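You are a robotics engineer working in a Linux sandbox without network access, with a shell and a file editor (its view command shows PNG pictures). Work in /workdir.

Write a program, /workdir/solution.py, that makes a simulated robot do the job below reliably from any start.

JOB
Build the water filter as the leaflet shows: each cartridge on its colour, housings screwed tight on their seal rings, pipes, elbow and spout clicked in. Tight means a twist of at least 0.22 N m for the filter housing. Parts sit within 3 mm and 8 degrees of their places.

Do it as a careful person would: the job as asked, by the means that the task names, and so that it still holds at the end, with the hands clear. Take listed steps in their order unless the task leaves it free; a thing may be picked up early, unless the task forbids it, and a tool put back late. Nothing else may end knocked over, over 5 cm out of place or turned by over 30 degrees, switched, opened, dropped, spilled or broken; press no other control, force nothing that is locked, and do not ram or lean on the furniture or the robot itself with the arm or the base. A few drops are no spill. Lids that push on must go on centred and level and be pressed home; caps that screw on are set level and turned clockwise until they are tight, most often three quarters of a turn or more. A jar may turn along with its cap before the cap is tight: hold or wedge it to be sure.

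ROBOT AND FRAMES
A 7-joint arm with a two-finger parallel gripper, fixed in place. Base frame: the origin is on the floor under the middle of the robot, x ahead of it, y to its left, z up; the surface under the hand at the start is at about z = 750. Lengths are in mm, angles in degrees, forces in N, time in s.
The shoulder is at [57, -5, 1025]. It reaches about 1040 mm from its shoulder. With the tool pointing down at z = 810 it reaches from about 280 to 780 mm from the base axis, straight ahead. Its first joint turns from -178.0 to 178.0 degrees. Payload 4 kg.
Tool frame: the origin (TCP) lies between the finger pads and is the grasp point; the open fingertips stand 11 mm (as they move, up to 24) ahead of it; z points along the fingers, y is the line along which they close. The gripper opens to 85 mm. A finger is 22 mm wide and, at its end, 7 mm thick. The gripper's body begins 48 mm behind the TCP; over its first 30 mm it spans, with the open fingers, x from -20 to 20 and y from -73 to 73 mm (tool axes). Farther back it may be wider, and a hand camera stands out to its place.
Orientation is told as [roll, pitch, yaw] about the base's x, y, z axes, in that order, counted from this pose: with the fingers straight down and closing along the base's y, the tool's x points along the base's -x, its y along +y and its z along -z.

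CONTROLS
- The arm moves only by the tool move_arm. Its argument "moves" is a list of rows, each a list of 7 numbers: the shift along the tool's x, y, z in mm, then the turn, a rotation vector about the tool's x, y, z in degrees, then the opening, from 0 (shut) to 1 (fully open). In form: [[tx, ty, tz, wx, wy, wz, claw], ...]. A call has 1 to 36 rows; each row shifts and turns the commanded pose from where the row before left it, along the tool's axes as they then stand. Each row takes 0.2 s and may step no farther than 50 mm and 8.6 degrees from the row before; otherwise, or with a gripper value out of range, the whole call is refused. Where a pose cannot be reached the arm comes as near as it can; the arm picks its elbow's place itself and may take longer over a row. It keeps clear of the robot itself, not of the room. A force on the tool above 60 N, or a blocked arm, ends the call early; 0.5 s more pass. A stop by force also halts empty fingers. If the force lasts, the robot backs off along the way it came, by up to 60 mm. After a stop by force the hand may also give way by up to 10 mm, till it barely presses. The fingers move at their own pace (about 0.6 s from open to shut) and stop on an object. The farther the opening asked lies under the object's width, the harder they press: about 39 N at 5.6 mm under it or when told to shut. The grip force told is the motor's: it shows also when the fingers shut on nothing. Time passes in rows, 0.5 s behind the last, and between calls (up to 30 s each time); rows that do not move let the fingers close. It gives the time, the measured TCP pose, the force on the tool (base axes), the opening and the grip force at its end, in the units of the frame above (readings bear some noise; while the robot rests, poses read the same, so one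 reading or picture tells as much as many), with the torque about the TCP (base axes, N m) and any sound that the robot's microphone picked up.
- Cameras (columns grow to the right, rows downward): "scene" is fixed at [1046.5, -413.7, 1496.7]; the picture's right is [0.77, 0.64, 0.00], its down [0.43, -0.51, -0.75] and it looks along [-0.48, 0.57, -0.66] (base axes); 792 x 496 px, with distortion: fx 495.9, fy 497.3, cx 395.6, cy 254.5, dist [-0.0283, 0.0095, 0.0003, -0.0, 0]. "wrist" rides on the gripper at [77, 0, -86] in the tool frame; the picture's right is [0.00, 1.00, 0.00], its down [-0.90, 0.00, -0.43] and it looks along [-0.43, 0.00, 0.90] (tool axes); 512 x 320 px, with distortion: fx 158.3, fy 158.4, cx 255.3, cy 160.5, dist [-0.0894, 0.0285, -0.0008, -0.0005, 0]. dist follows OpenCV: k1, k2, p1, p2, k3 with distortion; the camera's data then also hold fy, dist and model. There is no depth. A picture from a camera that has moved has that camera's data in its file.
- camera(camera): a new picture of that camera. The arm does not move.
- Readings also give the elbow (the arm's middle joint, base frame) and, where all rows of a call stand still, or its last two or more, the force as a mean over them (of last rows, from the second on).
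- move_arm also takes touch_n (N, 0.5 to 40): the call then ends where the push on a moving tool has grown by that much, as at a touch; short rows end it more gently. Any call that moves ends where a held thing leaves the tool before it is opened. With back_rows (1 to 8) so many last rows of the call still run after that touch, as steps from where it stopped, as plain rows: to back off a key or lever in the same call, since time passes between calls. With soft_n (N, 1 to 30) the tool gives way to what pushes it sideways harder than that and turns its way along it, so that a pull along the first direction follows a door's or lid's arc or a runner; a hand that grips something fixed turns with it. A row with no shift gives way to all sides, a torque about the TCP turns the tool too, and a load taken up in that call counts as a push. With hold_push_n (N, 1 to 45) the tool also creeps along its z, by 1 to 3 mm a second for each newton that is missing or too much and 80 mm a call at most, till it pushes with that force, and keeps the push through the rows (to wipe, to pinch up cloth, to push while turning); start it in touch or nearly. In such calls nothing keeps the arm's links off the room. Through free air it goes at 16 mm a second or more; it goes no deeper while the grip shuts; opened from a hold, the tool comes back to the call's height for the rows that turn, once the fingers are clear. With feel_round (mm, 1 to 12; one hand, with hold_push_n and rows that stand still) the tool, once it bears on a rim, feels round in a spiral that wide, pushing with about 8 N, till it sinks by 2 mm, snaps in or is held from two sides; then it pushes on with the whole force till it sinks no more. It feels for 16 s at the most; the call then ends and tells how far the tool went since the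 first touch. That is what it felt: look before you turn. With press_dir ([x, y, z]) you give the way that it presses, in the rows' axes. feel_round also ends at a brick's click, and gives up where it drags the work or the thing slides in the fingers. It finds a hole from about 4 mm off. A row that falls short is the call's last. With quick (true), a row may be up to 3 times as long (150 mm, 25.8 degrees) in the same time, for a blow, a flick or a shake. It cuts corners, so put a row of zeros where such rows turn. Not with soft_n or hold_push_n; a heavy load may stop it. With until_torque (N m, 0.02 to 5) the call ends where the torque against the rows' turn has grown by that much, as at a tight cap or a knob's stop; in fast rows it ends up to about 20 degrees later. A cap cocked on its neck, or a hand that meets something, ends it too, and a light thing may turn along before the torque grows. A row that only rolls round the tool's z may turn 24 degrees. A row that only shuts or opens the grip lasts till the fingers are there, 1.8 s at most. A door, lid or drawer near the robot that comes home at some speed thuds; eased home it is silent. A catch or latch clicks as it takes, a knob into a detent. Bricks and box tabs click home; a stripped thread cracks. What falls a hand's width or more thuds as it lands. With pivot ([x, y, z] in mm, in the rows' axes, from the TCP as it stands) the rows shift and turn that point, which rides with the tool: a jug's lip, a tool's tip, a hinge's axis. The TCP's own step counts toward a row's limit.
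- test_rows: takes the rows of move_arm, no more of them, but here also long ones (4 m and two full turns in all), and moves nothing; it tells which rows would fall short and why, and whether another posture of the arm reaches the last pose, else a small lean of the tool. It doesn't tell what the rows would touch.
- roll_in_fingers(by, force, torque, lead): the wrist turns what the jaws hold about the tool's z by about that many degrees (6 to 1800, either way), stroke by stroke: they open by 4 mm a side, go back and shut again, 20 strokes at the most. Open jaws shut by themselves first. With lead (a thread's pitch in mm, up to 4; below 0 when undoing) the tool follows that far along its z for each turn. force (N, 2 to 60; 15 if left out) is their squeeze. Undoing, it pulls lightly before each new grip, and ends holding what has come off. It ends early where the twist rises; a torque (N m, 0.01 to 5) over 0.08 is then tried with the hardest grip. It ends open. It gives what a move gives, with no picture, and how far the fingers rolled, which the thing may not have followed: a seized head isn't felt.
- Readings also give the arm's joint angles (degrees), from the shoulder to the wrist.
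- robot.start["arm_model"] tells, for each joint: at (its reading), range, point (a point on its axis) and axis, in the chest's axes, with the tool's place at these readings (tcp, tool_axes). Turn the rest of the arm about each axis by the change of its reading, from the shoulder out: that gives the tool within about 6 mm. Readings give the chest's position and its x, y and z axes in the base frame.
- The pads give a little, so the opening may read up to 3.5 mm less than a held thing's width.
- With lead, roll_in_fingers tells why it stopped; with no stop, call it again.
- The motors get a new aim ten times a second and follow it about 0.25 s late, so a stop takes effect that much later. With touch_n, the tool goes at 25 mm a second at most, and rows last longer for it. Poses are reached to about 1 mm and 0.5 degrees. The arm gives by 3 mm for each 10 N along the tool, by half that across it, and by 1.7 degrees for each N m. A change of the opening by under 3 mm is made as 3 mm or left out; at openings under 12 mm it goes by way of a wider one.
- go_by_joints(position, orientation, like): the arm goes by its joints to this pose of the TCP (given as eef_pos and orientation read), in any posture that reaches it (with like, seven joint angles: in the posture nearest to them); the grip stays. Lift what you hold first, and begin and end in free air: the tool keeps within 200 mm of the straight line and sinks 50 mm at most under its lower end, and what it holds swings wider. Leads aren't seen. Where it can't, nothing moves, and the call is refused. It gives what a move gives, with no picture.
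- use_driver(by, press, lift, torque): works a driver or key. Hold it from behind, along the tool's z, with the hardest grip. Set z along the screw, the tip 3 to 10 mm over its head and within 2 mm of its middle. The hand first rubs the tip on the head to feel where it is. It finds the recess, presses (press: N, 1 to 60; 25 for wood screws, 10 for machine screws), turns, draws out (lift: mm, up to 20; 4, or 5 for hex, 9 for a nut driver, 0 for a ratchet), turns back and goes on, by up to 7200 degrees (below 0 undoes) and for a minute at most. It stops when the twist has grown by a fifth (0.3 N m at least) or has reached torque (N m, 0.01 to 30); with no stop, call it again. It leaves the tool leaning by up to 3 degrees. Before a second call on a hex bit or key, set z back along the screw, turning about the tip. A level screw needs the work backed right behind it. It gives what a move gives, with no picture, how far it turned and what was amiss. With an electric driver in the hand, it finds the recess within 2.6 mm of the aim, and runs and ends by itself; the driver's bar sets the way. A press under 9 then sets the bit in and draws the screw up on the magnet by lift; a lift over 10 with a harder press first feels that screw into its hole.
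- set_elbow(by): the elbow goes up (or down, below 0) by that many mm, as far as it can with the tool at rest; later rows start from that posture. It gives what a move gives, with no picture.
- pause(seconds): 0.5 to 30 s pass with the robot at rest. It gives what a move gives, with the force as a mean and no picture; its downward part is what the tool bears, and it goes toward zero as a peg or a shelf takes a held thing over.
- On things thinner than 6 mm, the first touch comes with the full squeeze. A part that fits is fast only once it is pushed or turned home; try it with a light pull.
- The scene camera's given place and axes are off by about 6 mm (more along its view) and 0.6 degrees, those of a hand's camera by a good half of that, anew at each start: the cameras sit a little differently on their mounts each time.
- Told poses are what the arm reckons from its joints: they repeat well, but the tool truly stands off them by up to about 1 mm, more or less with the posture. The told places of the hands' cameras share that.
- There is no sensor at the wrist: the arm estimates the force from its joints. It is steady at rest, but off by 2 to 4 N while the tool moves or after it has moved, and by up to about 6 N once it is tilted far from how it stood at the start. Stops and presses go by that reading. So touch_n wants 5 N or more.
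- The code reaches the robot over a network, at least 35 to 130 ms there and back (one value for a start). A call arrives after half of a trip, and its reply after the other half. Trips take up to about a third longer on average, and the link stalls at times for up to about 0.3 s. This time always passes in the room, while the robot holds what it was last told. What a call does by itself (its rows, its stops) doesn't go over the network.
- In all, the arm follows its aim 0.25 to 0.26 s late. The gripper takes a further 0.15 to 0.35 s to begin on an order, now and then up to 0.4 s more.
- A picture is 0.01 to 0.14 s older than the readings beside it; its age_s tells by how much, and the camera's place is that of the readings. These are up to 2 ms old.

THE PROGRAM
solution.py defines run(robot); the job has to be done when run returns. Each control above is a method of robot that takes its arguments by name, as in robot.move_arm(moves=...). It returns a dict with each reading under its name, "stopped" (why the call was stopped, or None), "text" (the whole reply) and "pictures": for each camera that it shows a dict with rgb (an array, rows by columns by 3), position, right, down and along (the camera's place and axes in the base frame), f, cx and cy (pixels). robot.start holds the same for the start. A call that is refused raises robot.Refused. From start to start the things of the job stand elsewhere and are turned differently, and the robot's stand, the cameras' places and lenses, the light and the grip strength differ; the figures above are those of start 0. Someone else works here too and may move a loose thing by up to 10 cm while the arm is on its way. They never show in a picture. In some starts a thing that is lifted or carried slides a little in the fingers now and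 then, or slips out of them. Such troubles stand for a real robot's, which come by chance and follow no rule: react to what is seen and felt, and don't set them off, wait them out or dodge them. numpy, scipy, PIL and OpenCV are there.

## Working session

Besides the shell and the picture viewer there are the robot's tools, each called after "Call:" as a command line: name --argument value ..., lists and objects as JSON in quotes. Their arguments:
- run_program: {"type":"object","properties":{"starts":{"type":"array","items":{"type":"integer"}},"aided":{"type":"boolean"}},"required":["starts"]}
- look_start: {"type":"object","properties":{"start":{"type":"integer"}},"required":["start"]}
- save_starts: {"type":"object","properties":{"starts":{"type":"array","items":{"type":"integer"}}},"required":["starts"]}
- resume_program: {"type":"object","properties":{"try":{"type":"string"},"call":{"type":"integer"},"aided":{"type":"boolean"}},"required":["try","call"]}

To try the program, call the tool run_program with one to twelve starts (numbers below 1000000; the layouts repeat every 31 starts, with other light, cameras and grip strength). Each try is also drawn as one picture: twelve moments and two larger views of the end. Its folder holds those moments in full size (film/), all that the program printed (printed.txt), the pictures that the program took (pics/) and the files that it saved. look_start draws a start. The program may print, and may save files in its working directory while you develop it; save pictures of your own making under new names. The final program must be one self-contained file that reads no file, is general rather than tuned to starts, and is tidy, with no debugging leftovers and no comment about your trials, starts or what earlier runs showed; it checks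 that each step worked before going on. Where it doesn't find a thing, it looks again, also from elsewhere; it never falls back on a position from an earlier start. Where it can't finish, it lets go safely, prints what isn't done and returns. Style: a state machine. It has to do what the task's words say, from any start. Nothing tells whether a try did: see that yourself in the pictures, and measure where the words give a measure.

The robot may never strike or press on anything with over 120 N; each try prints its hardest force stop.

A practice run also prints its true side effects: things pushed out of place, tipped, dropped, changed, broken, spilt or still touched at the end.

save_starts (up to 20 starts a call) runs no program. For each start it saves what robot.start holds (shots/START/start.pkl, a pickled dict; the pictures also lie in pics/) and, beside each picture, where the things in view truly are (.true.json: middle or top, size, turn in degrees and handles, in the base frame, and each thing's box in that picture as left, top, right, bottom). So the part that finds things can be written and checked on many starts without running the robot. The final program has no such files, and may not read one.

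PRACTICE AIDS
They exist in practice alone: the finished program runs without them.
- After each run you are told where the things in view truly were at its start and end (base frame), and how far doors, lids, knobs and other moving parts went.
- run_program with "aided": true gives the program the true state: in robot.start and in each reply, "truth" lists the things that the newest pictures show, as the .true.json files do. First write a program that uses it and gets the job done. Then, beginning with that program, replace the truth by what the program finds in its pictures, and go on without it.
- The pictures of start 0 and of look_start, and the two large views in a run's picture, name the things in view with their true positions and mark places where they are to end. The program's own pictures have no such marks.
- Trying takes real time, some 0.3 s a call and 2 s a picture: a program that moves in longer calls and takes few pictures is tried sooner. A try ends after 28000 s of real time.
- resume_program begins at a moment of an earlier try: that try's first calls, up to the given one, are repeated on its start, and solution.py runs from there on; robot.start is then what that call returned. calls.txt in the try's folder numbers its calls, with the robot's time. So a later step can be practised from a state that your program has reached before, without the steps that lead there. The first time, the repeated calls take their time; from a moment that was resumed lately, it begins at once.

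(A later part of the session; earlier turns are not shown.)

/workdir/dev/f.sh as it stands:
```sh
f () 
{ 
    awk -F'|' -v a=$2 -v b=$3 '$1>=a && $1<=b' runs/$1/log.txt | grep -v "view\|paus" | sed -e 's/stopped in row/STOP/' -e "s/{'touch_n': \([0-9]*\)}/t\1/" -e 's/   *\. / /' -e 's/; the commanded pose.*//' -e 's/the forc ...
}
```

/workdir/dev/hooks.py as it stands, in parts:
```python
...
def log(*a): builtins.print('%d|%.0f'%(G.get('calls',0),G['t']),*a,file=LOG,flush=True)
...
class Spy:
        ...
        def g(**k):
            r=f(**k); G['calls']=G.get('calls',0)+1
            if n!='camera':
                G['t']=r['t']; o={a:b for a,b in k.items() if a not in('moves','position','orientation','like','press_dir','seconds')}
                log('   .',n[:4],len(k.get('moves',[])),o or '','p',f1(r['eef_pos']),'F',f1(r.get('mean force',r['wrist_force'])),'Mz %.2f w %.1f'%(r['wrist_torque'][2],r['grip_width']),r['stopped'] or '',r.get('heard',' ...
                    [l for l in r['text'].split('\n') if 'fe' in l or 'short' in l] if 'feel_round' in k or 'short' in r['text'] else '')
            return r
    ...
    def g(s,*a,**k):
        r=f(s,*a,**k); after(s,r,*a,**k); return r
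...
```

Call:
run_program --starts '[3126,3116,6206,9310]'

```text
start 3126: the program ran to its end; ended at 415 s after 239 calls; force stops 0; side effects: none; picture: runs/019_start3126/film.png
truly, at the start (base frame, mm): filter base middle [462.0, 334.0, 781.0], turned -45.0 degrees; seal ring middle [290.0, 297.0, 766.0], turned -45.0 degrees; sediment cartridge middle [193.0, 445.0, 805.0], turned 27.0 degrees; seal ring middle [357.0, 230.0, 766.0], turned -45.0 degrees; carbon cartridge middle [256.0, 465.0, 805.0], turned 140.0 degrees; seal ring middle [424.0, 163.0, 766.0], turned -45.0 degrees; mineral cartridge middle [211.0, 530.0, 805.0], turned 63.0 degrees; filter housing middle [660.0, 169.0, 818.0], turned 43.0 degrees; filter housing middle [581.0, 25.0, 818.0], turned -129.0 degrees; filter housing middle [535.0, 117.0, 818.0], turned -77.0 degrees; link pipe middle [320.0, 520.0, 773.0], turned 162.0 degrees; link pipe middle [115.0, 515.0, 765.0], turned 116.0 degrees; inlet elbow middle [132.0, 406.0, 763.0], turned -165.0 degrees; filter spout middle [754.0, 89.0, 769.0], turned 125.0 degrees; filter kit tray middle [419.0, 292.0, 770.0], turned -45.0 degrees; filter leaflet middle [666.0, 500.0, 883.0], turned -42.0 degrees
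truly, at the end (base frame, mm): filter base middle [462.0, 334.0, 781.0], turned -45.0 degrees; seal ring middle [290.0, 297.0, 766.0], turned -45.0 degrees; sediment cartridge middle [193.0, 445.0, 805.0], turned 27.0 degrees; seal ring middle [357.0, 230.0, 766.0], turned -45.0 degrees; carbon cartridge middle [256.0, 465.0, 805.0], turned 140.0 degrees; seal ring middle [424.0, 163.0, 766.0], turned -45.0 degrees; mineral cartridge middle [211.0, 530.0, 805.0], turned 63.0 degrees; filter housing middle [660.0, 169.0, 818.0], turned 43.0 degrees; filter housing middle [581.0, 25.0, 818.0], turned -129.0 degrees; filter housing middle [535.0, 117.0, 818.0], turned -77.0 degrees; link pipe middle [320.0, 520.0, 773.0], turned 162.0 degrees; link pipe middle [115.0, 515.0, 765.0], turned 116.0 degrees; inlet elbow middle [132.0, 406.0, 763.0], turned -165.0 degrees; filter spout middle [509.0, 196.0, 865.0], turned -46.0 degrees; filter kit tray middle [419.0, 292.0, 770.0], turned -45.0 degrees; filter leaflet middle [666.0, 500.0, 883.0], turned -42.0 degrees
done 1 t=415 real=518 0:PICK: the fingers closed to 0 mm, not on the spout | 0:CHECK: the spout is not in its seat

start 3116: the program ran to its end; ended at 599 s after 332 calls; force stops 0; side effects: none; picture: runs/019_start3116/film.png
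truly, at the start (base frame, mm): filter base middle [639.0, 299.0, 781.0], turned -45.0 degrees; seal ring middle [467.0, 262.0, 766.0], turned -45.0 degrees; sediment cartridge middle [445.0, 344.0, 805.0], turned 47.0 degrees; seal ring middle [534.0, 194.0, 766.0], turned -45.0 degrees; carbon cartridge middle [406.0, 485.0, 805.0], turned 131.0 degrees; seal ring middle [601.0, 127.0, 766.0], turned -45.0 degrees; mineral cartridge middle [359.0, 323.0, 805.0], turned 130.0 degrees; filter housing middle [796.0, 132.0, 818.0], turned 165.0 degrees; filter housing middle [735.0, -54.0, 818.0], turned 30.0 degrees; filter housing middle [709.0, 66.0, 818.0], turned -112.0 degrees; link pipe middle [571.0, 588.0, 768.0], turned 3.0 degrees; link pipe middle [264.0, 350.0, 771.0], turned 41.0 degrees; inlet elbow middle [364.0, 569.0, 765.0], turned 93.0 degrees; filter spout middle [899.0, 76.0, 763.0], turned -102.0 degrees; filter kit tray middle [596.0, 257.0, 770.0], turned -45.0 degrees
truly, at the end (base frame, mm): filter base middle [638.0, 299.0, 781.0], turned -45.0 degrees; seal ring middle [467.0, 262.0, 766.0], turned -45.0 degrees; sediment cartridge middle [445.0, 344.0, 805.0], turned 47.0 degrees; seal ring middle [534.0, 194.0, 766.0], turned -45.0 degrees; carbon cartridge middle [406.0, 485.0, 805.0], turned 131.0 degrees; seal ring middle [601.0, 127.0, 766.0], turned -45.0 degrees; mineral cartridge middle [358.0, 323.0, 805.0], turned 130.0 degrees; filter housing middle [796.0, 132.0, 819.0], turned 165.0 degrees; filter housing middle [735.0, -54.0, 818.0], turned 30.0 degrees; filter housing middle [708.0, 66.0, 818.0], turned -112.0 degrees; link pipe middle [571.0, 588.0, 768.0], turned 3.0 degrees; link pipe middle [264.0, 350.0, 771.0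], turned 41.0 degrees; inlet elbow middle [364.0, 569.0, 765.0], turned 93.0 degrees; filter spout middle [743.0, 117.0, 786.0], turned 55.0 degrees
done 0 t=599 real=762 0:CHECK: the spout is not in its seat | 0:SURVEY: no spout is found | 0:SURVEY: no spout is found | 0:SKIP spout

start 6206: the program ran to its end; ended at 319 s after 230 calls; force stops 0; side effects: none; picture: runs/019_start6206/film.png
truly, at the start (base frame, mm): filter base middle [568.0, 299.0, 781.0], turned -45.0 degrees; seal ring middle [396.0, 262.0, 766.0], turned -45.0 degrees; sediment cartridge middle [376.0, 382.0, 805.0], turned 161.0 degrees; seal ring middle [463.0, 194.0, 766.0], turned -45.0 degrees; carbon cartridge middle [327.0, 468.0, 805.0], turned 122.0 degrees; seal ring middle [530.0, 127.0, 766.0], turned -45.0 degrees; mineral cartridge middle [236.0, 358.0, 805.0], turned -78.0 degrees; filter housing middle [778.0, 177.0, 818.0], turned -164.0 degrees; filter housing middle [703.0, 120.0, 818.0], turned -143.0 degrees; filter housing middle [694.0, -21.0, 818.0], turned 63.0 degrees; link pipe middle [402.0, 493.0, 773.0], turned -142.0 degrees; link pipe middle [276.0, 540.0, 771.0], turned 180.0 degrees; inlet elbow middle [350.0, 584.0, 766.0], turned 55.0 degrees; filter spout middle [790.0, 175.0, 767.0], turned -139.0 degrees; filter kit tray middle [525.0, 257.0, 770.0], turned -45.0 degrees
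truly, at the end (base frame, mm): filter base middle [568.0, 299.0, 781.0], turned -45.0 degrees; seal ring middle [396.0, 262.0, 766.0], turned -45.0 degrees; sediment cartridge middle [631.0, 420.0, 770.0], turned -135.0 degrees; seal ring middle [463.0, 194.0, 766.0], turned -45.0 degrees; carbon cartridge middle [327.0, 468.0, 805.0], turned 122.0 degrees; seal ring middle [530.0, 127.0, 766.0], turned -45.0 degrees; mineral cartridge middle [236.0, 358.0, 805.0], turned -78.0 degrees; filter housing middle [778.0, 177.0, 818.0], turned -164.0 degrees; filter housing middle [703.0, 120.0, 818.0], turned -143.0 degrees; filter housing middle [694.0, -21.0, 818.0], turned 63.0 degrees; link pipe middle [402.0, 493.0, 773.0], turned -142.0 degrees; link pipe middle [276.0, 540.0, 771.0], turned 180.0 degrees; inlet elbow middle [350.0, 584.0, 766.0], turned 55.0 degrees; filter spout middle [790.0, 175.0, 767.0], turned -139.0 degrees; filter leaflet middle [777.0, 457.0, 883.0], turned -46.0 degrees; filter kit tray middle [525.0, 257.0, 770.0], turned -45.0 degrees
done 0 t=318 real=395 0:CARRY: the sediment cartridge slipped out of the fingers | 0:PLAN: the sediment cartridge cannot be taken | 0:PLAN: the sediment cartridge cannot be taken | 0:PLAN: the sediment cartridge cannot be taken | 0:PLAN: the sediment cartridge cannot be taken | 0:SKIP sediment cartridge

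start 9310: the program ran to its end; ended at 497 s after 322 calls; force stops 0; side effects: none; picture: runs/019_start9310/film.png
truly, at the start (base frame, mm): filter base middle [568.0, 228.0, 781.0], turned -45.0 degrees; seal ring middle [396.0, 191.0, 766.0], turned -45.0 degrees; sediment cartridge middle [346.0, 286.0, 805.0], turned 59.0 degrees; seal ring middle [463.0, 124.0, 766.0], turned -45.0 degrees; carbon cartridge middle [251.0, 390.0, 805.0], turned -156.0 degrees; seal ring middle [530.0, 57.0, 766.0], turned -45.0 degrees; mineral cartridge middle [187.0, 334.0, 805.0], turned -92.0 degrees; filter housing middle [742.0, 117.0, 818.0], turned -143.0 degrees; filter housing middle [732.0, -18.0, 818.0], turned 57.0 degrees; filter housing middle [576.0, -16.0, 818.0], turned 62.0 degrees; link pipe middle [399.0, 433.0, 773.0], turned -82.0 degrees; link pipe middle [385.0, 525.0, 773.0], turned -51.0 degrees; inlet elbow middle [303.0, 238.0, 763.0], turned 74.0 degrees; filter spout middle [849.0, 104.0, 765.0], turned -152.0 degrees; filter kit tray middle [525.0, 186.0, 770.0], turned -45.0 degrees; filter leaflet middle [701.0, 426.0, 883.0], turned -47.0 degrees
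truly, at the end (base frame, mm): filter base middle [568.0, 229.0, 781.0], turned -45.0 degrees; seal ring middle [396.0, 191.0, 766.0], turned -45.0 degrees; sediment cartridge middle [346.0, 286.0, 805.0], turned 59.0 degrees; seal ring middle [463.0, 124.0, 766.0], turned -45.0 degrees; carbon cartridge middle [251.0, 390.0, 805.0], turned -156.0 degrees; seal ring middle [530.0, 57.0, 766.0], turned -45.0 degrees; mineral cartridge middle [187.0, 335.0, 805.0], turned -92.0 degrees; filter housing middle [742.0, 117.0, 818.0], turned -143.0 degrees; filter housing middle [583.0, 245.0, 859.0], turned 79.0 degrees; filter housing middle [524.0, 305.0, 859.0], turned 73.0 degrees; link pipe middle [399.0, 433.0, 773.0], turned -82.0 degrees; link pipe middle [384.0, 525.0, 773.0], turned -51.0 degrees; inlet elbow middle [302.0, 238.0, 763.0], turned 74.0 degrees; filter spout middle [849.0, 105.0, 765.0], turned -152.0 degrees; filter kit tray middle [525.0, 186.0, 770.0], turned -45.0 degrees; filter leaflet middle [701.0, 426.0, 883.0], turned -47.0 degrees
done 2 t=497 real=632 0:CARRY: the housing slipped out of the fingers | 1:CARRY: the housing slipped out of the fingers
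```

```bash
cd /workdir; cat >> dev/f.sh <<'EOF'
g(){ grep -v "   \. " /workdir/runs/$1/log.txt | awk -v a="$2" '$0~a{p=1} p' | awk '/view/{v=$3; next} {print "v" v, $0}' | grep -v "measure.*0.00/0\|search\| near\| base 0" | sed 's/ real [0-9]*//' | cut -c1-${4:-130} | head -${3:-60}; }
EOF
. dev/f.sh; g 019_start3116 "NEXT_STEP 0" 42; echo; g 019_start3126 "SEAT 0" 50 | grep -v "atseat 0.[12]"
```

```text
v 49|72 NEXT_STEP 0 spout
v 49|72 LOCATE 0 spout
v18 56|109  measure spout 0.78/320 moved [-1.1 0.7 2.3] at [899.5 74.7 765.9] up [-1.0, -0.04, -0.07]
v18 56|109 PLAN 0 spout
v18 56|109  plan spout park cost 15.8 w18 gc2.9 lean 17>16 r 862>664
v18 56|109  plan spout park cost 15.8 w18 gc2.9 lean 17>16 r 862>664
v18 56|109 PICK 0 spout
v19 62|144  measure spout 0.71/437 moved [-0.7 0.8 3.0] at [898.8 75.5 768.9] up [-0.97, -0.23, -0.09]
v19 62|144 PLAN 0 spout
v19 62|144  plan spout park cost 15.0 w18 gc2.9 lean 16>12 r 862>672
v19 62|144  plan spout park cost 15.0 w18 gc2.9 lean 16>12 r 862>672
v19 62|144 PICK 0 spout
v20 68|173  measure spout 0.69/571 moved [-0.5 0.0 1.4] at [898.3 75.5 770.3] up [-0.96, -0.27, -0.1]
v20 73|180 CARRY 0 spout
v21 75|181  inhand 0.71/100 loose 0.85   [-0.5 0.0 -0.6 -1.6 0.1 1.0]
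v21 78|197 SET_DOWN 0 spout
v22 80|198  inhand 0.64/96 loose 0.69   [0.0 0.0 0.0 0.0 0.0 0.0]
v22 89|210 LOCATE 0 spout
v24 97|219  measure spout 0.77/326 moved [1.2 0.6 0.1] at [222.4 592.1 757.4] up [-1.0, 0.0, -0.04]
v24 97|219 PLAN 0 spout
v24 97|219  plan spout seat yaw 29 cost 7.5 w10 gc1.1 lean 32>59 r 653>705
v24 97|219 PICK 0 spout
v25 103|241  measure spout 0.71/503 moved [0.5 0.1 -0.0] at [222.9 592.3 757.4] up [-1.0, 0.0, -0.04]
v25 108|248 CARRY 0 spout
v26 110|249  inhand 0.83/107    [-0.5 1.0 -0.0 -1.8 -3.6 -1.1]
v26 113|260 SEAT 0 spout
v27 115|262  inhand 0.67/104 loose 0.72   [-0.0 0.0 -0.0 0.0 0.0 0.0]
v28 118|264  inhand 0.70/104 loose 0.71   [-0.0 0.0 -0.0 0.0 0.0 0.0]
v29 132|285  inhand 0.62/96 loose 0.68   [-0.0 0.0 -0.0 0.0 0.0 0.0]
v29 152|315 CHECK 0 spout
v31 158|326  atseat 0.13/286 [-8.5 0.1 4.8 2.4 0.8 32.6]
v31 158|326 PRINT CHECK: the spout is not in its seat
v31 158|326 RECOVER 0 spout
v31 159|328 SURVEY 0 spout
v41 192|382  measure spout 0.13/419 moved [3.9 1.1 -1.8] at [694.3 158.9 866.9] up [0.07, 0.07, 0.99]
v41 192|382  atseat 0.13/416 [2.8 -1.9 -4.6 -1.6 -1.4 -17.6]
v41 192|382  atseat 0.13/356 [1.7 0.4 6.7 -0.7 -1.0 58.4]
v41 192|382  atseat 0.13/422 [1.4 0.5 5.1 -0.2 -0.9 74.7]
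v41 192|382  atseat 0.13/392 [1.5 0.4 8.8 -0.2 -0.6 120.1]
v41 192|382  atseat 0.11/379 [2.7 -0.5 -0.2 2.4 -1.4 -177.1]
v41 192|382  atseat 0.13/370 [1.6 0.1 -2.0 -0.1 -0.5 -116.7]
v41 192|382  atseat 0.17/400 [1.5 0.4 -0.4 0.0 -1.1 -101.8]

v 162|314 SEAT 0 spout
v40 164|315  inhand 0.60/131 loose 0.62   [0.0 -0.0 -0.0 0.0 0.0 0.0]
v41 167|318  inhand 0.64/138 loose 0.53   [0.0 -0.0 -0.0 0.0 0.0 0.0]
v41 179|334 CHECK 0 spout
v43 185|344  atseat 0.58/283 [-4.4 -1.2 -0.9 0.7 0.7 25.5]
v43 185|344 PRINT CHECK: the spout is not in its seat
v43 185|344 RECOVER 0 spout
v43 186|346 SURVEY 0 spout
v53 217|380  measure spout 0.52/394 moved [3.0 -1.1 0.6] at [516.3 189.9 864.3] up [0.04, 0.01, 1.0]
v53 217|380 NEXT_STEP 0 spout
v53 217|380 CHECK 0 spout
v55 223|391  atseat 0.54/206 [0.8 -0.6 0.4 0.0 -2.2 30.4]
v55 223|391 SWIVEL 0 spout
v55 233|410 CHECK 0 spout
v57 239|415  atseat 0.59/211 [-1.2 -1.1 -0.0 -0.1 0.5 0.2]
v57 239|415 NEXT_STEP 1 
```

```bash
cd /workdir && . dev/f.sh; f 019_start3116 118 152 100 | grep -v base; python3 dev/lv.py 4 019_start3116:26:80 019_start3116:27:80 019_start3116:28:60:702,176,830  019_start3116:29:60:702,176,830 019_start3116:30:f 019_start3116:31:110:743,130,790 019_start3126:41:80 019_start3126:42:100  019_start3126:43:100 
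```

```text
118  inhand 0.70/104 loose 0.71   [-0.0 0.0 -0.0 0.0 0.0 0.0]
119 move 2 t9 p [680.5 182.7 878.4] F [-0.1 1.4 -0.8] Mz -0.18 w 9.9   
121 move 3  p [680.5 183.0 875.2] F [0.0 1.6 -1.2] Mz -0.29 w 9.9   
122 move 3  p [680.7 182.9 874.6] F [-0.9 1.5 2.6] Mz -0.29 w 9.9   
123 move 3  p [682.1 182.7 874.3] F [-0.4 1.6 6.0] Mz -0.36 w 9.9   
124 move 3  p [682.8 182.5 873.9] F [-0.4 1.4 9.1] Mz -0.33 w 9.9   
125 move 16  p [683.3 182.3 873.5] F [1.3 -0.2 6.9] Mz -0.28 w 9.9   
126 move 3  p [683.2 182.3 873.4] F [0.1 -0.1 11.1] Mz -0.26 w 9.9   
127 move 16  p [684.5 181.7 871.9] F [1.8 -0.6 8.5] Mz -0.14 w 9.9   
128 move 4  p [682.9 182.3 872.4] F [1.3 0.6 3.4] Mz -0.27 w 9.9   
129 move 3  p [682.5 182.3 872.5] F [1.0 0.7 0.1] Mz -0.21 w 9.9   
130 move 4 t11 p [680.5 183.1 884.2] F [-1.4 1.8 -2.3] Mz -0.07 w 9.9   
132  inhand 0.62/96 loose 0.68   [-0.0 0.0 -0.0 0.0 0.0 0.0]
133 move 2 t9 p [682.8 181.7 879.0] F [-0.9 1.0 -2.4] Mz -0.02 w 9.9   
135 move 3  p [682.8 182.1 876.0] F [-1.1 0.8 -2.4] Mz 0.02 w 9.9   
136 move 3  p [683.3 181.4 872.9] F [-0.7 0.7 -2.2] Mz -0.01 w 9.9   
137 move 3  p [683.8 181.7 872.4] F [-1.2 0.9 2.9] Mz -0.04 w 9.9   
138 move 3  p [683.8 181.7 872.2] F [-0.8 1.2 5.6] Mz -0.07 w 9.9   
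139 move 3  p [685.2 181.6 871.7] F [-0.3 1.1 8.9] Mz -0.09 w 9.9   
140 move 16  p [686.1 180.9 870.5] F [2.1 1.2 8.6] Mz -0.19 w 9.9   
141 move 16  p [685.2 181.4 870.0] F [1.9 1.7 6.4] Mz -0.41 w 9.9   
142 move 3  p [686.0 181.0 869.6] F [1.1 2.1 10.4] Mz -0.39 w 9.9   
143 move 3  p [687.2 181.0 869.4] F [1.7 1.7 14.3] Mz -0.44 w 9.9   
144 move 3  p [688.5 180.1 868.6] F [1.5 1.1 16.3] Mz -0.35 w 9.9   
145 move 3  p [689.1 180.2 868.4] F [1.2 0.5 20.1] Mz -0.26 w 9.9   
146 move 3  p [690.1 179.7 867.8] F [0.5 0.4 23.0] Mz -0.27 w 9.9   
147 move 6  p [687.6 180.6 868.7] F [2.3 1.3 7.3] Mz -0.35 w 9.9   
148 move 4  p [686.3 181.2 869.4] F [0.4 1.4 2.3] Mz -0.30 w 9.9   
149 move 3  p [685.9 181.6 869.2] F [0.3 1.6 1.2] Mz -0.23 w 9.9   
150 move 3  p [685.4 181.6 869.4] F [0.4 1.8 0.7] Mz -0.25 w 9.9   
151 move 1  p [685.1 182.4 868.8] F [-0.9 1.8 -0.6] Mz -0.19 w 19.7   
152 move 4  p [649.5 193.0 894.5] F [-0.9 1.7 -0.8] Mz -0.29 w 19.7   
152 CHECK 0 spout real 449
```

View /workdir/dev/z.png

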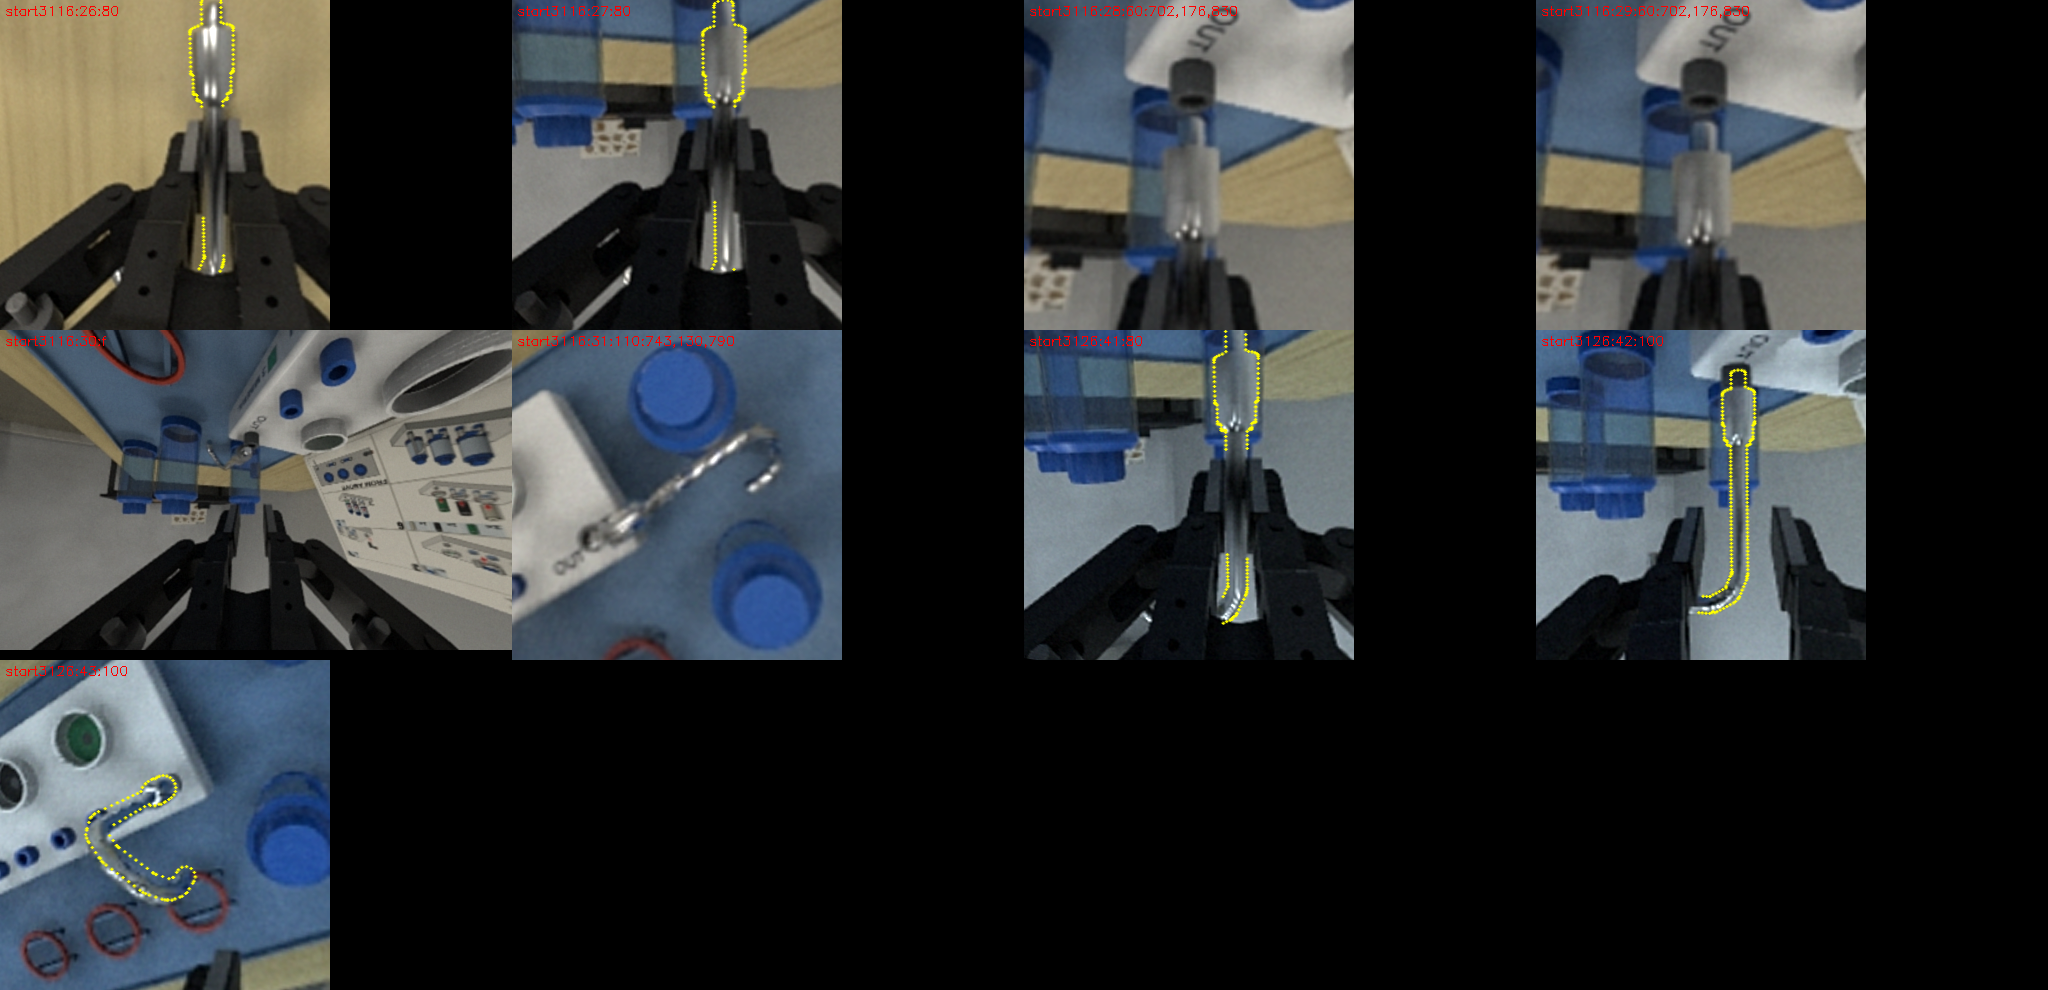

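```bash
cd /workdir; wc -l src/*.py; cat src/a_head.py src/b_shape.py src/c_parts.py
```

```text
    92 src/a_head.py
   115 src/b_shape.py
    47 src/c_parts.py
   233 src/d_view.py
   104 src/d_w_search.py
    66 src/e_hand.py
   240 src/f_arm.py
   130 src/g_kinds.py
   203 src/h_scene.py
   255 src/i_plan.py
   102 src/j_move.py
   546 src/k_machine.py
  2133 total
"""Build the three-stage water filter of the leaflet.

The hand camera finds every part by its colours and its shape, and measures it again in the fingers.
A state machine takes the parts in the leaflet's order: pipes, elbow, seal rings, cartridges, housings, spout.
Lengths are in mm, angles in degrees, forces in N. A pose is a 4 x 4 matrix in the robot's base frame.
"""
from collections import namedtuple
from copy import copy
from dataclasses import dataclass, field
from enum import Enum, auto
from itertools import combinations, permutations, product, takewhile

import cv2
import numpy as np
from scipy.optimize import least_squares
from scipy.spatial import KDTree
from scipy.spatial.transform import Rotation

cv2.setNumThreads(1)

# ---------------------------------------------------------------------------------------------- poses

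X, Y, Z = np.eye(3)


def unit(v):
    v = np.asarray(v, float)
    return v / np.maximum(np.linalg.norm(v, axis=-1, keepdims=True), 1e-9)


def pose(rotation=np.eye(3), position=(0, 0, 0)):
    out = np.eye(4)
    out[:3, :3], out[:3, 3] = rotation, position
    return out


def shift(x, y=None, z=None):
    return pose(position=x if y is None else (x, y, z))


def turn(axis, angle):
    return pose(Rotation.from_rotvec(unit(axis) * angle, degrees=True).as_matrix())


def twist(six):
    """The pose given by a shift and a rotation vector."""
    return pose(cv2.Rodrigues(np.radians(six[3:6]))[0], six[:3])


def untwist(T):
    return np.r_[T[:3, 3], Rotation.from_matrix(T[:3, :3]).as_rotvec(degrees=True)]


def inverse(T):
    return pose(T[:3, :3].T, -T[:3, :3].T @ T[:3, 3])


def apply(T, points):
    return np.asarray(points, float) @ T[:3, :3].T + T[:3, 3]


def about(point, T):
    """The motion T, carried out about a point instead of the origin."""
    return shift(point) @ T @ shift(-np.asarray(point, float))


def angle_between(a, b):
    return float(np.degrees(np.arccos(np.clip(unit(a) @ unit(b), -1, 1))))


def aligning(a, b):
    """The smallest turn that takes direction a to direction b."""
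    axis = np.cross(a, b)
    return turn(axis if np.linalg.norm(axis) > 1e-9 else np.cross(a, [0.6, 0.48, 0.64]), angle_between(a, b))


def bearing(v):
    return float(np.degrees(np.arctan2(v[1], v[0])))


def heading(angle):
    return np.array([np.cos(np.radians(angle)), np.sin(np.radians(angle)), 0.0])


def wrap(angle):
    return (angle + 180) % 360 - 180


def ramp(value, zero, one):
    return np.clip((value - zero) / (one - zero), 0, 1)


# ---------------------------------------------------------------------------------------------- shapes

WHITE, PALE, GREY, BLACK, CHROME, BLUE, GREEN, RED, SLATE, GROUND, SHADE, CLEAR = range(12)
NOTHING = -1

Rod = namedtuple('Rod', 'start end radius colour bore', defaults=[0.0])


def post(low, high, radius, colour, bore=0.0, at=(0, 0)):
    return Rod((*at, low), (*at, high), radius, colour, bore)


class Shape:
    """A solid made of coloured rods and tubes; blocks are points on further convex pieces, which only take up room."""

    def __init__(self, rods, blocks=(), backdrop=NOTHING):
        self.rods, self.backdrop = rods, backdrop
        self.start = np.array([rod.start for rod in rods], float)
        span = np.array([rod.end for rod in rods], float) - self.start
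        self.length, self.axis = np.linalg.norm(span, axis=1), unit(span)
        self.radius, self.colour, self.bore = (np.array(column) for column in list(zip(*rods))[2:])
        self.section = 2 * self.colour + ((self.colour == CHROME) & (self.radius > 6))  # each must show for a fit to count
        self.pieces = [self.mantle(i, 4.0) for i in range(len(rods))] + list(blocks)
        self.skin = np.vstack(self.pieces)
        self.middle = (self.skin.min(0) + self.skin.max(0)) / 2
        self.reach = np.linalg.norm(self.skin - self.middle, axis=1).max()

    def circle(self, index, radius, spacing):
        """Radial directions round a rod, about `spacing` apart at that radius."""
        axis = self.axis[index]
        u = unit(np.cross(axis, X if abs(axis[0]) < 0.9 else Y))
        angles = np.linspace(0, 2 * np.pi, 4 * max(2, round(np.pi * radius / spacing / 2)), endpoint=False)
        return np.outer(np.cos(angles), u) + np.outer(np.sin(angles), np.cross(axis, u))

    def mantle(self, index, spacing):
        """Points on a rod's surface."""
        rod = self.rods[index]
        line = np.linspace(rod.start, rod.end, 2 + int(self.length[index] / spacing / 1.5))
        points = [line[:, None] + rod.radius * self.circle(index, rod.radius, spacing)]
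        for radius in np.arange(rod.radius - spacing, rod.bore - 1, -spacing):
            points.append(line[[0, -1], None] + radius * self.circle(index, radius, spacing))
        return np.vstack([ring.reshape(-1, 3) for ring in points])

    def distance(self, points):
        """The distance of points from the solid; negative inside."""
        offset = np.asarray(points)[:, None] - self.start
        along = np.einsum('nmk,mk->nm', offset, self.axis)
        radial = np.sqrt(np.maximum(np.einsum('nmk,nmk->nm', offset, offset) - along ** 2, 0))
        across = np.maximum(radial - self.radius, np.where(self.bore > 0, self.bore - radial, -np.inf))
        beyond = np.maximum(-along, along - self.length)
        outside = np.hypot(np.maximum(across, 0), np.maximum(beyond, 0))
        return (outside + np.minimum(np.maximum(across, beyond), 0)).min(1)

    def cast(self, eye, rays):
        """How far unit rays from the eye go until they hit, and the colour that they hit."""
        offset = eye - self.start
        height = np.einsum('mk,mk->m', offset, self.axis)
        offset = offset - height[:, None] * self.axis
        climb = rays @ self.axis.T
        climb = np.where(np.abs(climb) < 1e-6, 1e-6, climb)
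        ends = -height / climb, (self.length - height) / climb
        square = np.maximum(1 - climb ** 2, 1e-9)
        nearest = -(rays @ offset.T) / square
        miss = np.einsum('mk,mk->m', offset, offset) - nearest ** 2 * square

        def crossing(radius):
            half = np.sqrt(np.maximum(radius ** 2 - miss, 0) / square)
            return nearest - half, nearest + half

        (near, far), (bore_near, bore_far) = crossing(self.radius), crossing(self.bore)
        enter, leave = np.maximum(near, np.minimum(*ends)), np.minimum(far, np.maximum(*ends))
        hollow = (self.bore > 0) & (enter > bore_near) & (enter < bore_far)
        enter = np.where(hollow, bore_far, enter)
        enter = np.where((enter < leave) & (enter > 0), enter, np.inf)
        rows, first = np.arange(len(rays)), enter.argmin(1)
        depth = enter[rows, first]
        colour = np.where(hollow[rows, first], SHADE, self.colour[first])
        return depth, np.where(np.isfinite(depth), colour, self.backdrop)

    def contours(self, eye, spacing):
        """Points on the rods' rims and flanks as seen from the eye, with tangents and the rods' numbers."""
        points, tangents, owners = [], [], []

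        def add(new, tangent, owner):
            points.append(new)
            tangents.append(np.broadcast_to(tangent, new.shape))
            owners.append(np.full(len(new), owner))

        for i, rod in enumerate(self.rods):
            start, axis, length = self.start[i], self.axis[i], self.length[i]
            for radius in (rod.radius, rod.bore) if rod.bore else (rod.radius,):
                ring = self.circle(i, radius, spacing)
                for along in (0, length):
                    add(start + along * axis + radius * ring, np.cross(axis, ring), i)
            toward = (eye - start) - axis * ((eye - start) @ axis)
            cosine = rod.radius / max(np.linalg.norm(toward), 1e-6)
            if cosine < 1:
                count = max(1, round(length * np.linalg.norm(toward) / np.linalg.norm(eye - start) / spacing))
                line = start + np.outer((np.arange(count) + 0.5) / count * length, axis)
                for side in (-1, 1):
                    out = unit(toward) * cosine + side * np.cross(axis, unit(toward)) * np.sqrt(1 - cosine ** 2)
                    add(line + rod.radius * out, axis, i)
        return np.vstack(points), np.vstack(tangents), np.concatenate(owners)


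def lattice(xs, ys, zs):
    return np.stack(np.meshgrid(xs, ys, zs, indexing='ij'), -1).reshape(-1, 3).astype(float)


def outline(half_x, half_y, z, spacing):
    """Points round a level rectangle."""
    xs, ys = (np.linspace(-half, half, 2 + int(2 * half / spacing)) for half in (half_x, half_y))
    return np.vstack([lattice(xs, [-half_y, half_y], [z]), lattice([-half_x, half_x], ys[1:-1], [z])])


# ---------------------------------------------------------------------------------------------- the kit

TABLE_Z, TRAY_Z = 749.7, 754.7

# The base's frame lies under its middle, with x from IN to OUT and the sockets on the -y side.
DECK, SOCKET_TOP, NECK_TOP = 36.0, 50.0, 53.0
BASE_HALF = np.array([155.0, 64.0])
PIPE_SEATS, INLET, OUTLET = ((-42.5, -42), (42.5, -42)), (-132, -42), (132, -42)
NECKS = ((-85, 22), (0, 22), (85, 22))
STEM, STEM_RADIUS = 11.7, 4.2

PORTS = ([post(DECK, SOCKET_TOP, 8.6, BLUE, 4.6, (x + dx, y)) for x, y in PIPE_SEATS for dx in (-20, 20)]
         + [post(DECK, SOCKET_TOP, 8.5, GREY, 4.9, at) for at in (INLET, OUTLET)]
         + [post(DECK, NECK_TOP, 23.5, WHITE, 20.1, at) for at in NECKS])
BASE = Shape(PORTS + [post(DECK, DECK + 0.1, port.bore, SHADE, at=port.start[:2]) for port in PORTS], backdrop=WHITE,
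             blocks=[np.vstack([lattice(np.linspace(-155, 155, 45), np.linspace(-64, 64, 19), [DECK])]
                               + [outline(*BASE_HALF, z, 7) for z in (0, 9, 18, 27)])])

# The tray's frame lies on its floor, with the rails for the rings on the -y side.
TRAY_HALF, RAIL_TOP = np.array([370.0, 160.0]), 9.4
TRAY = Shape([post(0, 11, 8.5, SLATE, 4.8, at) for at in ((-245, 115), (-205, 115), (-245, 45), (-205, 45), (-305, 95))]
             + [post(0, 36, 13.5, SLATE, 10.5, (315, 125))]
             + [Rod((x - 31, y, 7), (x + 31, y, 7), 2, SLATE) for x in (-95, 0, 95) for y in (-104, -72)]
             + [Rod((-368, y, 4), (368, y, 4), 3, SLATE) for y in (-158, 158)]
             + [Rod((x, -158, 4), (x, 158, 4), 3, SLATE) for x in (-368, 368)])

# The leaflet's frame lies on the table under the middle of its lower edge; it leans back toward +y.
LEAFLET_HALF, LEAFLET_LENGTH, LEAFLET_LEAN = 210.0, 297.0, turn(X, -27)
LEAFLET = apply(LEAFLET_LEAN, lattice(np.linspace(-LEAFLET_HALF, LEAFLET_HALF, 43), [0], np.linspace(0, LEAFLET_LENGTH, 31)))
LEAFLET_STAND = lattice(np.linspace(-150, 150, 16), np.linspace(20, 190, 10), [3])

# Each part's frame lies at its lowest point, with z up as it is mounted.
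PIPE = Shape([rod for x in (-20, 20) for rod in (post(0, STEM, STEM_RADIUS, PALE, at=(x, 0)),
                                                post(STEM, 34, 7.9, PALE, at=(x, 0)), post(34, 37, 6.6, PALE, at=(x, 0)))]
             + [Rod((-13, 0, 29.2), (13, 0, 29.2), 6.2, BLUE)])
ELBOW = Shape([post(0, STEM, STEM_RADIUS, GREY), post(STEM, 34, 7.9, GREY), post(34, 37, 6.6, GREY),
               Rod((0, 0, 29), (-25.5, 0, 29), 7, GREY), Rod((-25.5, 0, 29), (-29, 0, 29), 7.9, RED)])
HOOK = [(0, -y, z) for y, z in ((0, 120), (5, 132), (17, 139), (39, 139), (47.5, 133.5), (50.5, 125), (50.5, 111))]
SPOUT = Shape([post(0, 12, STEM_RADIUS, CHROME), post(12, 30, 9.4, CHROME), post(30, 39, 8.4, CHROME), post(39, 42, 6.8, CHROME),
               post(42, 120, 4.8, CHROME)] + [Rod(start, end, 4.8, CHROME) for start, end in zip(HOOK, HOOK[1:])])
RING = Shape([post(0.4, 4.6, 29, RED, 24.3)])
SEDIMENT, CARBON = (Shape([post(0, 100, 19.2, colour, 4.6)]) for colour in (PALE, BLACK))
MINERAL = Shape([post(low, high, 19.2, colour, 4.6) for low, high, colour in ((8, 91, GREEN), (99, 100, GREEN), (0, 8, CLEAR), (91, 99, CLEAR))])
HOUSING = Shape([post(0, 8, 27.6, BLUE, 24.5), post(8, 99.5, 26.8, CLEAR, 24.5), post(99.5, 103.5, 27.4, BLUE),
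                 post(103.5, 127, 16.9, BLUE)])
```

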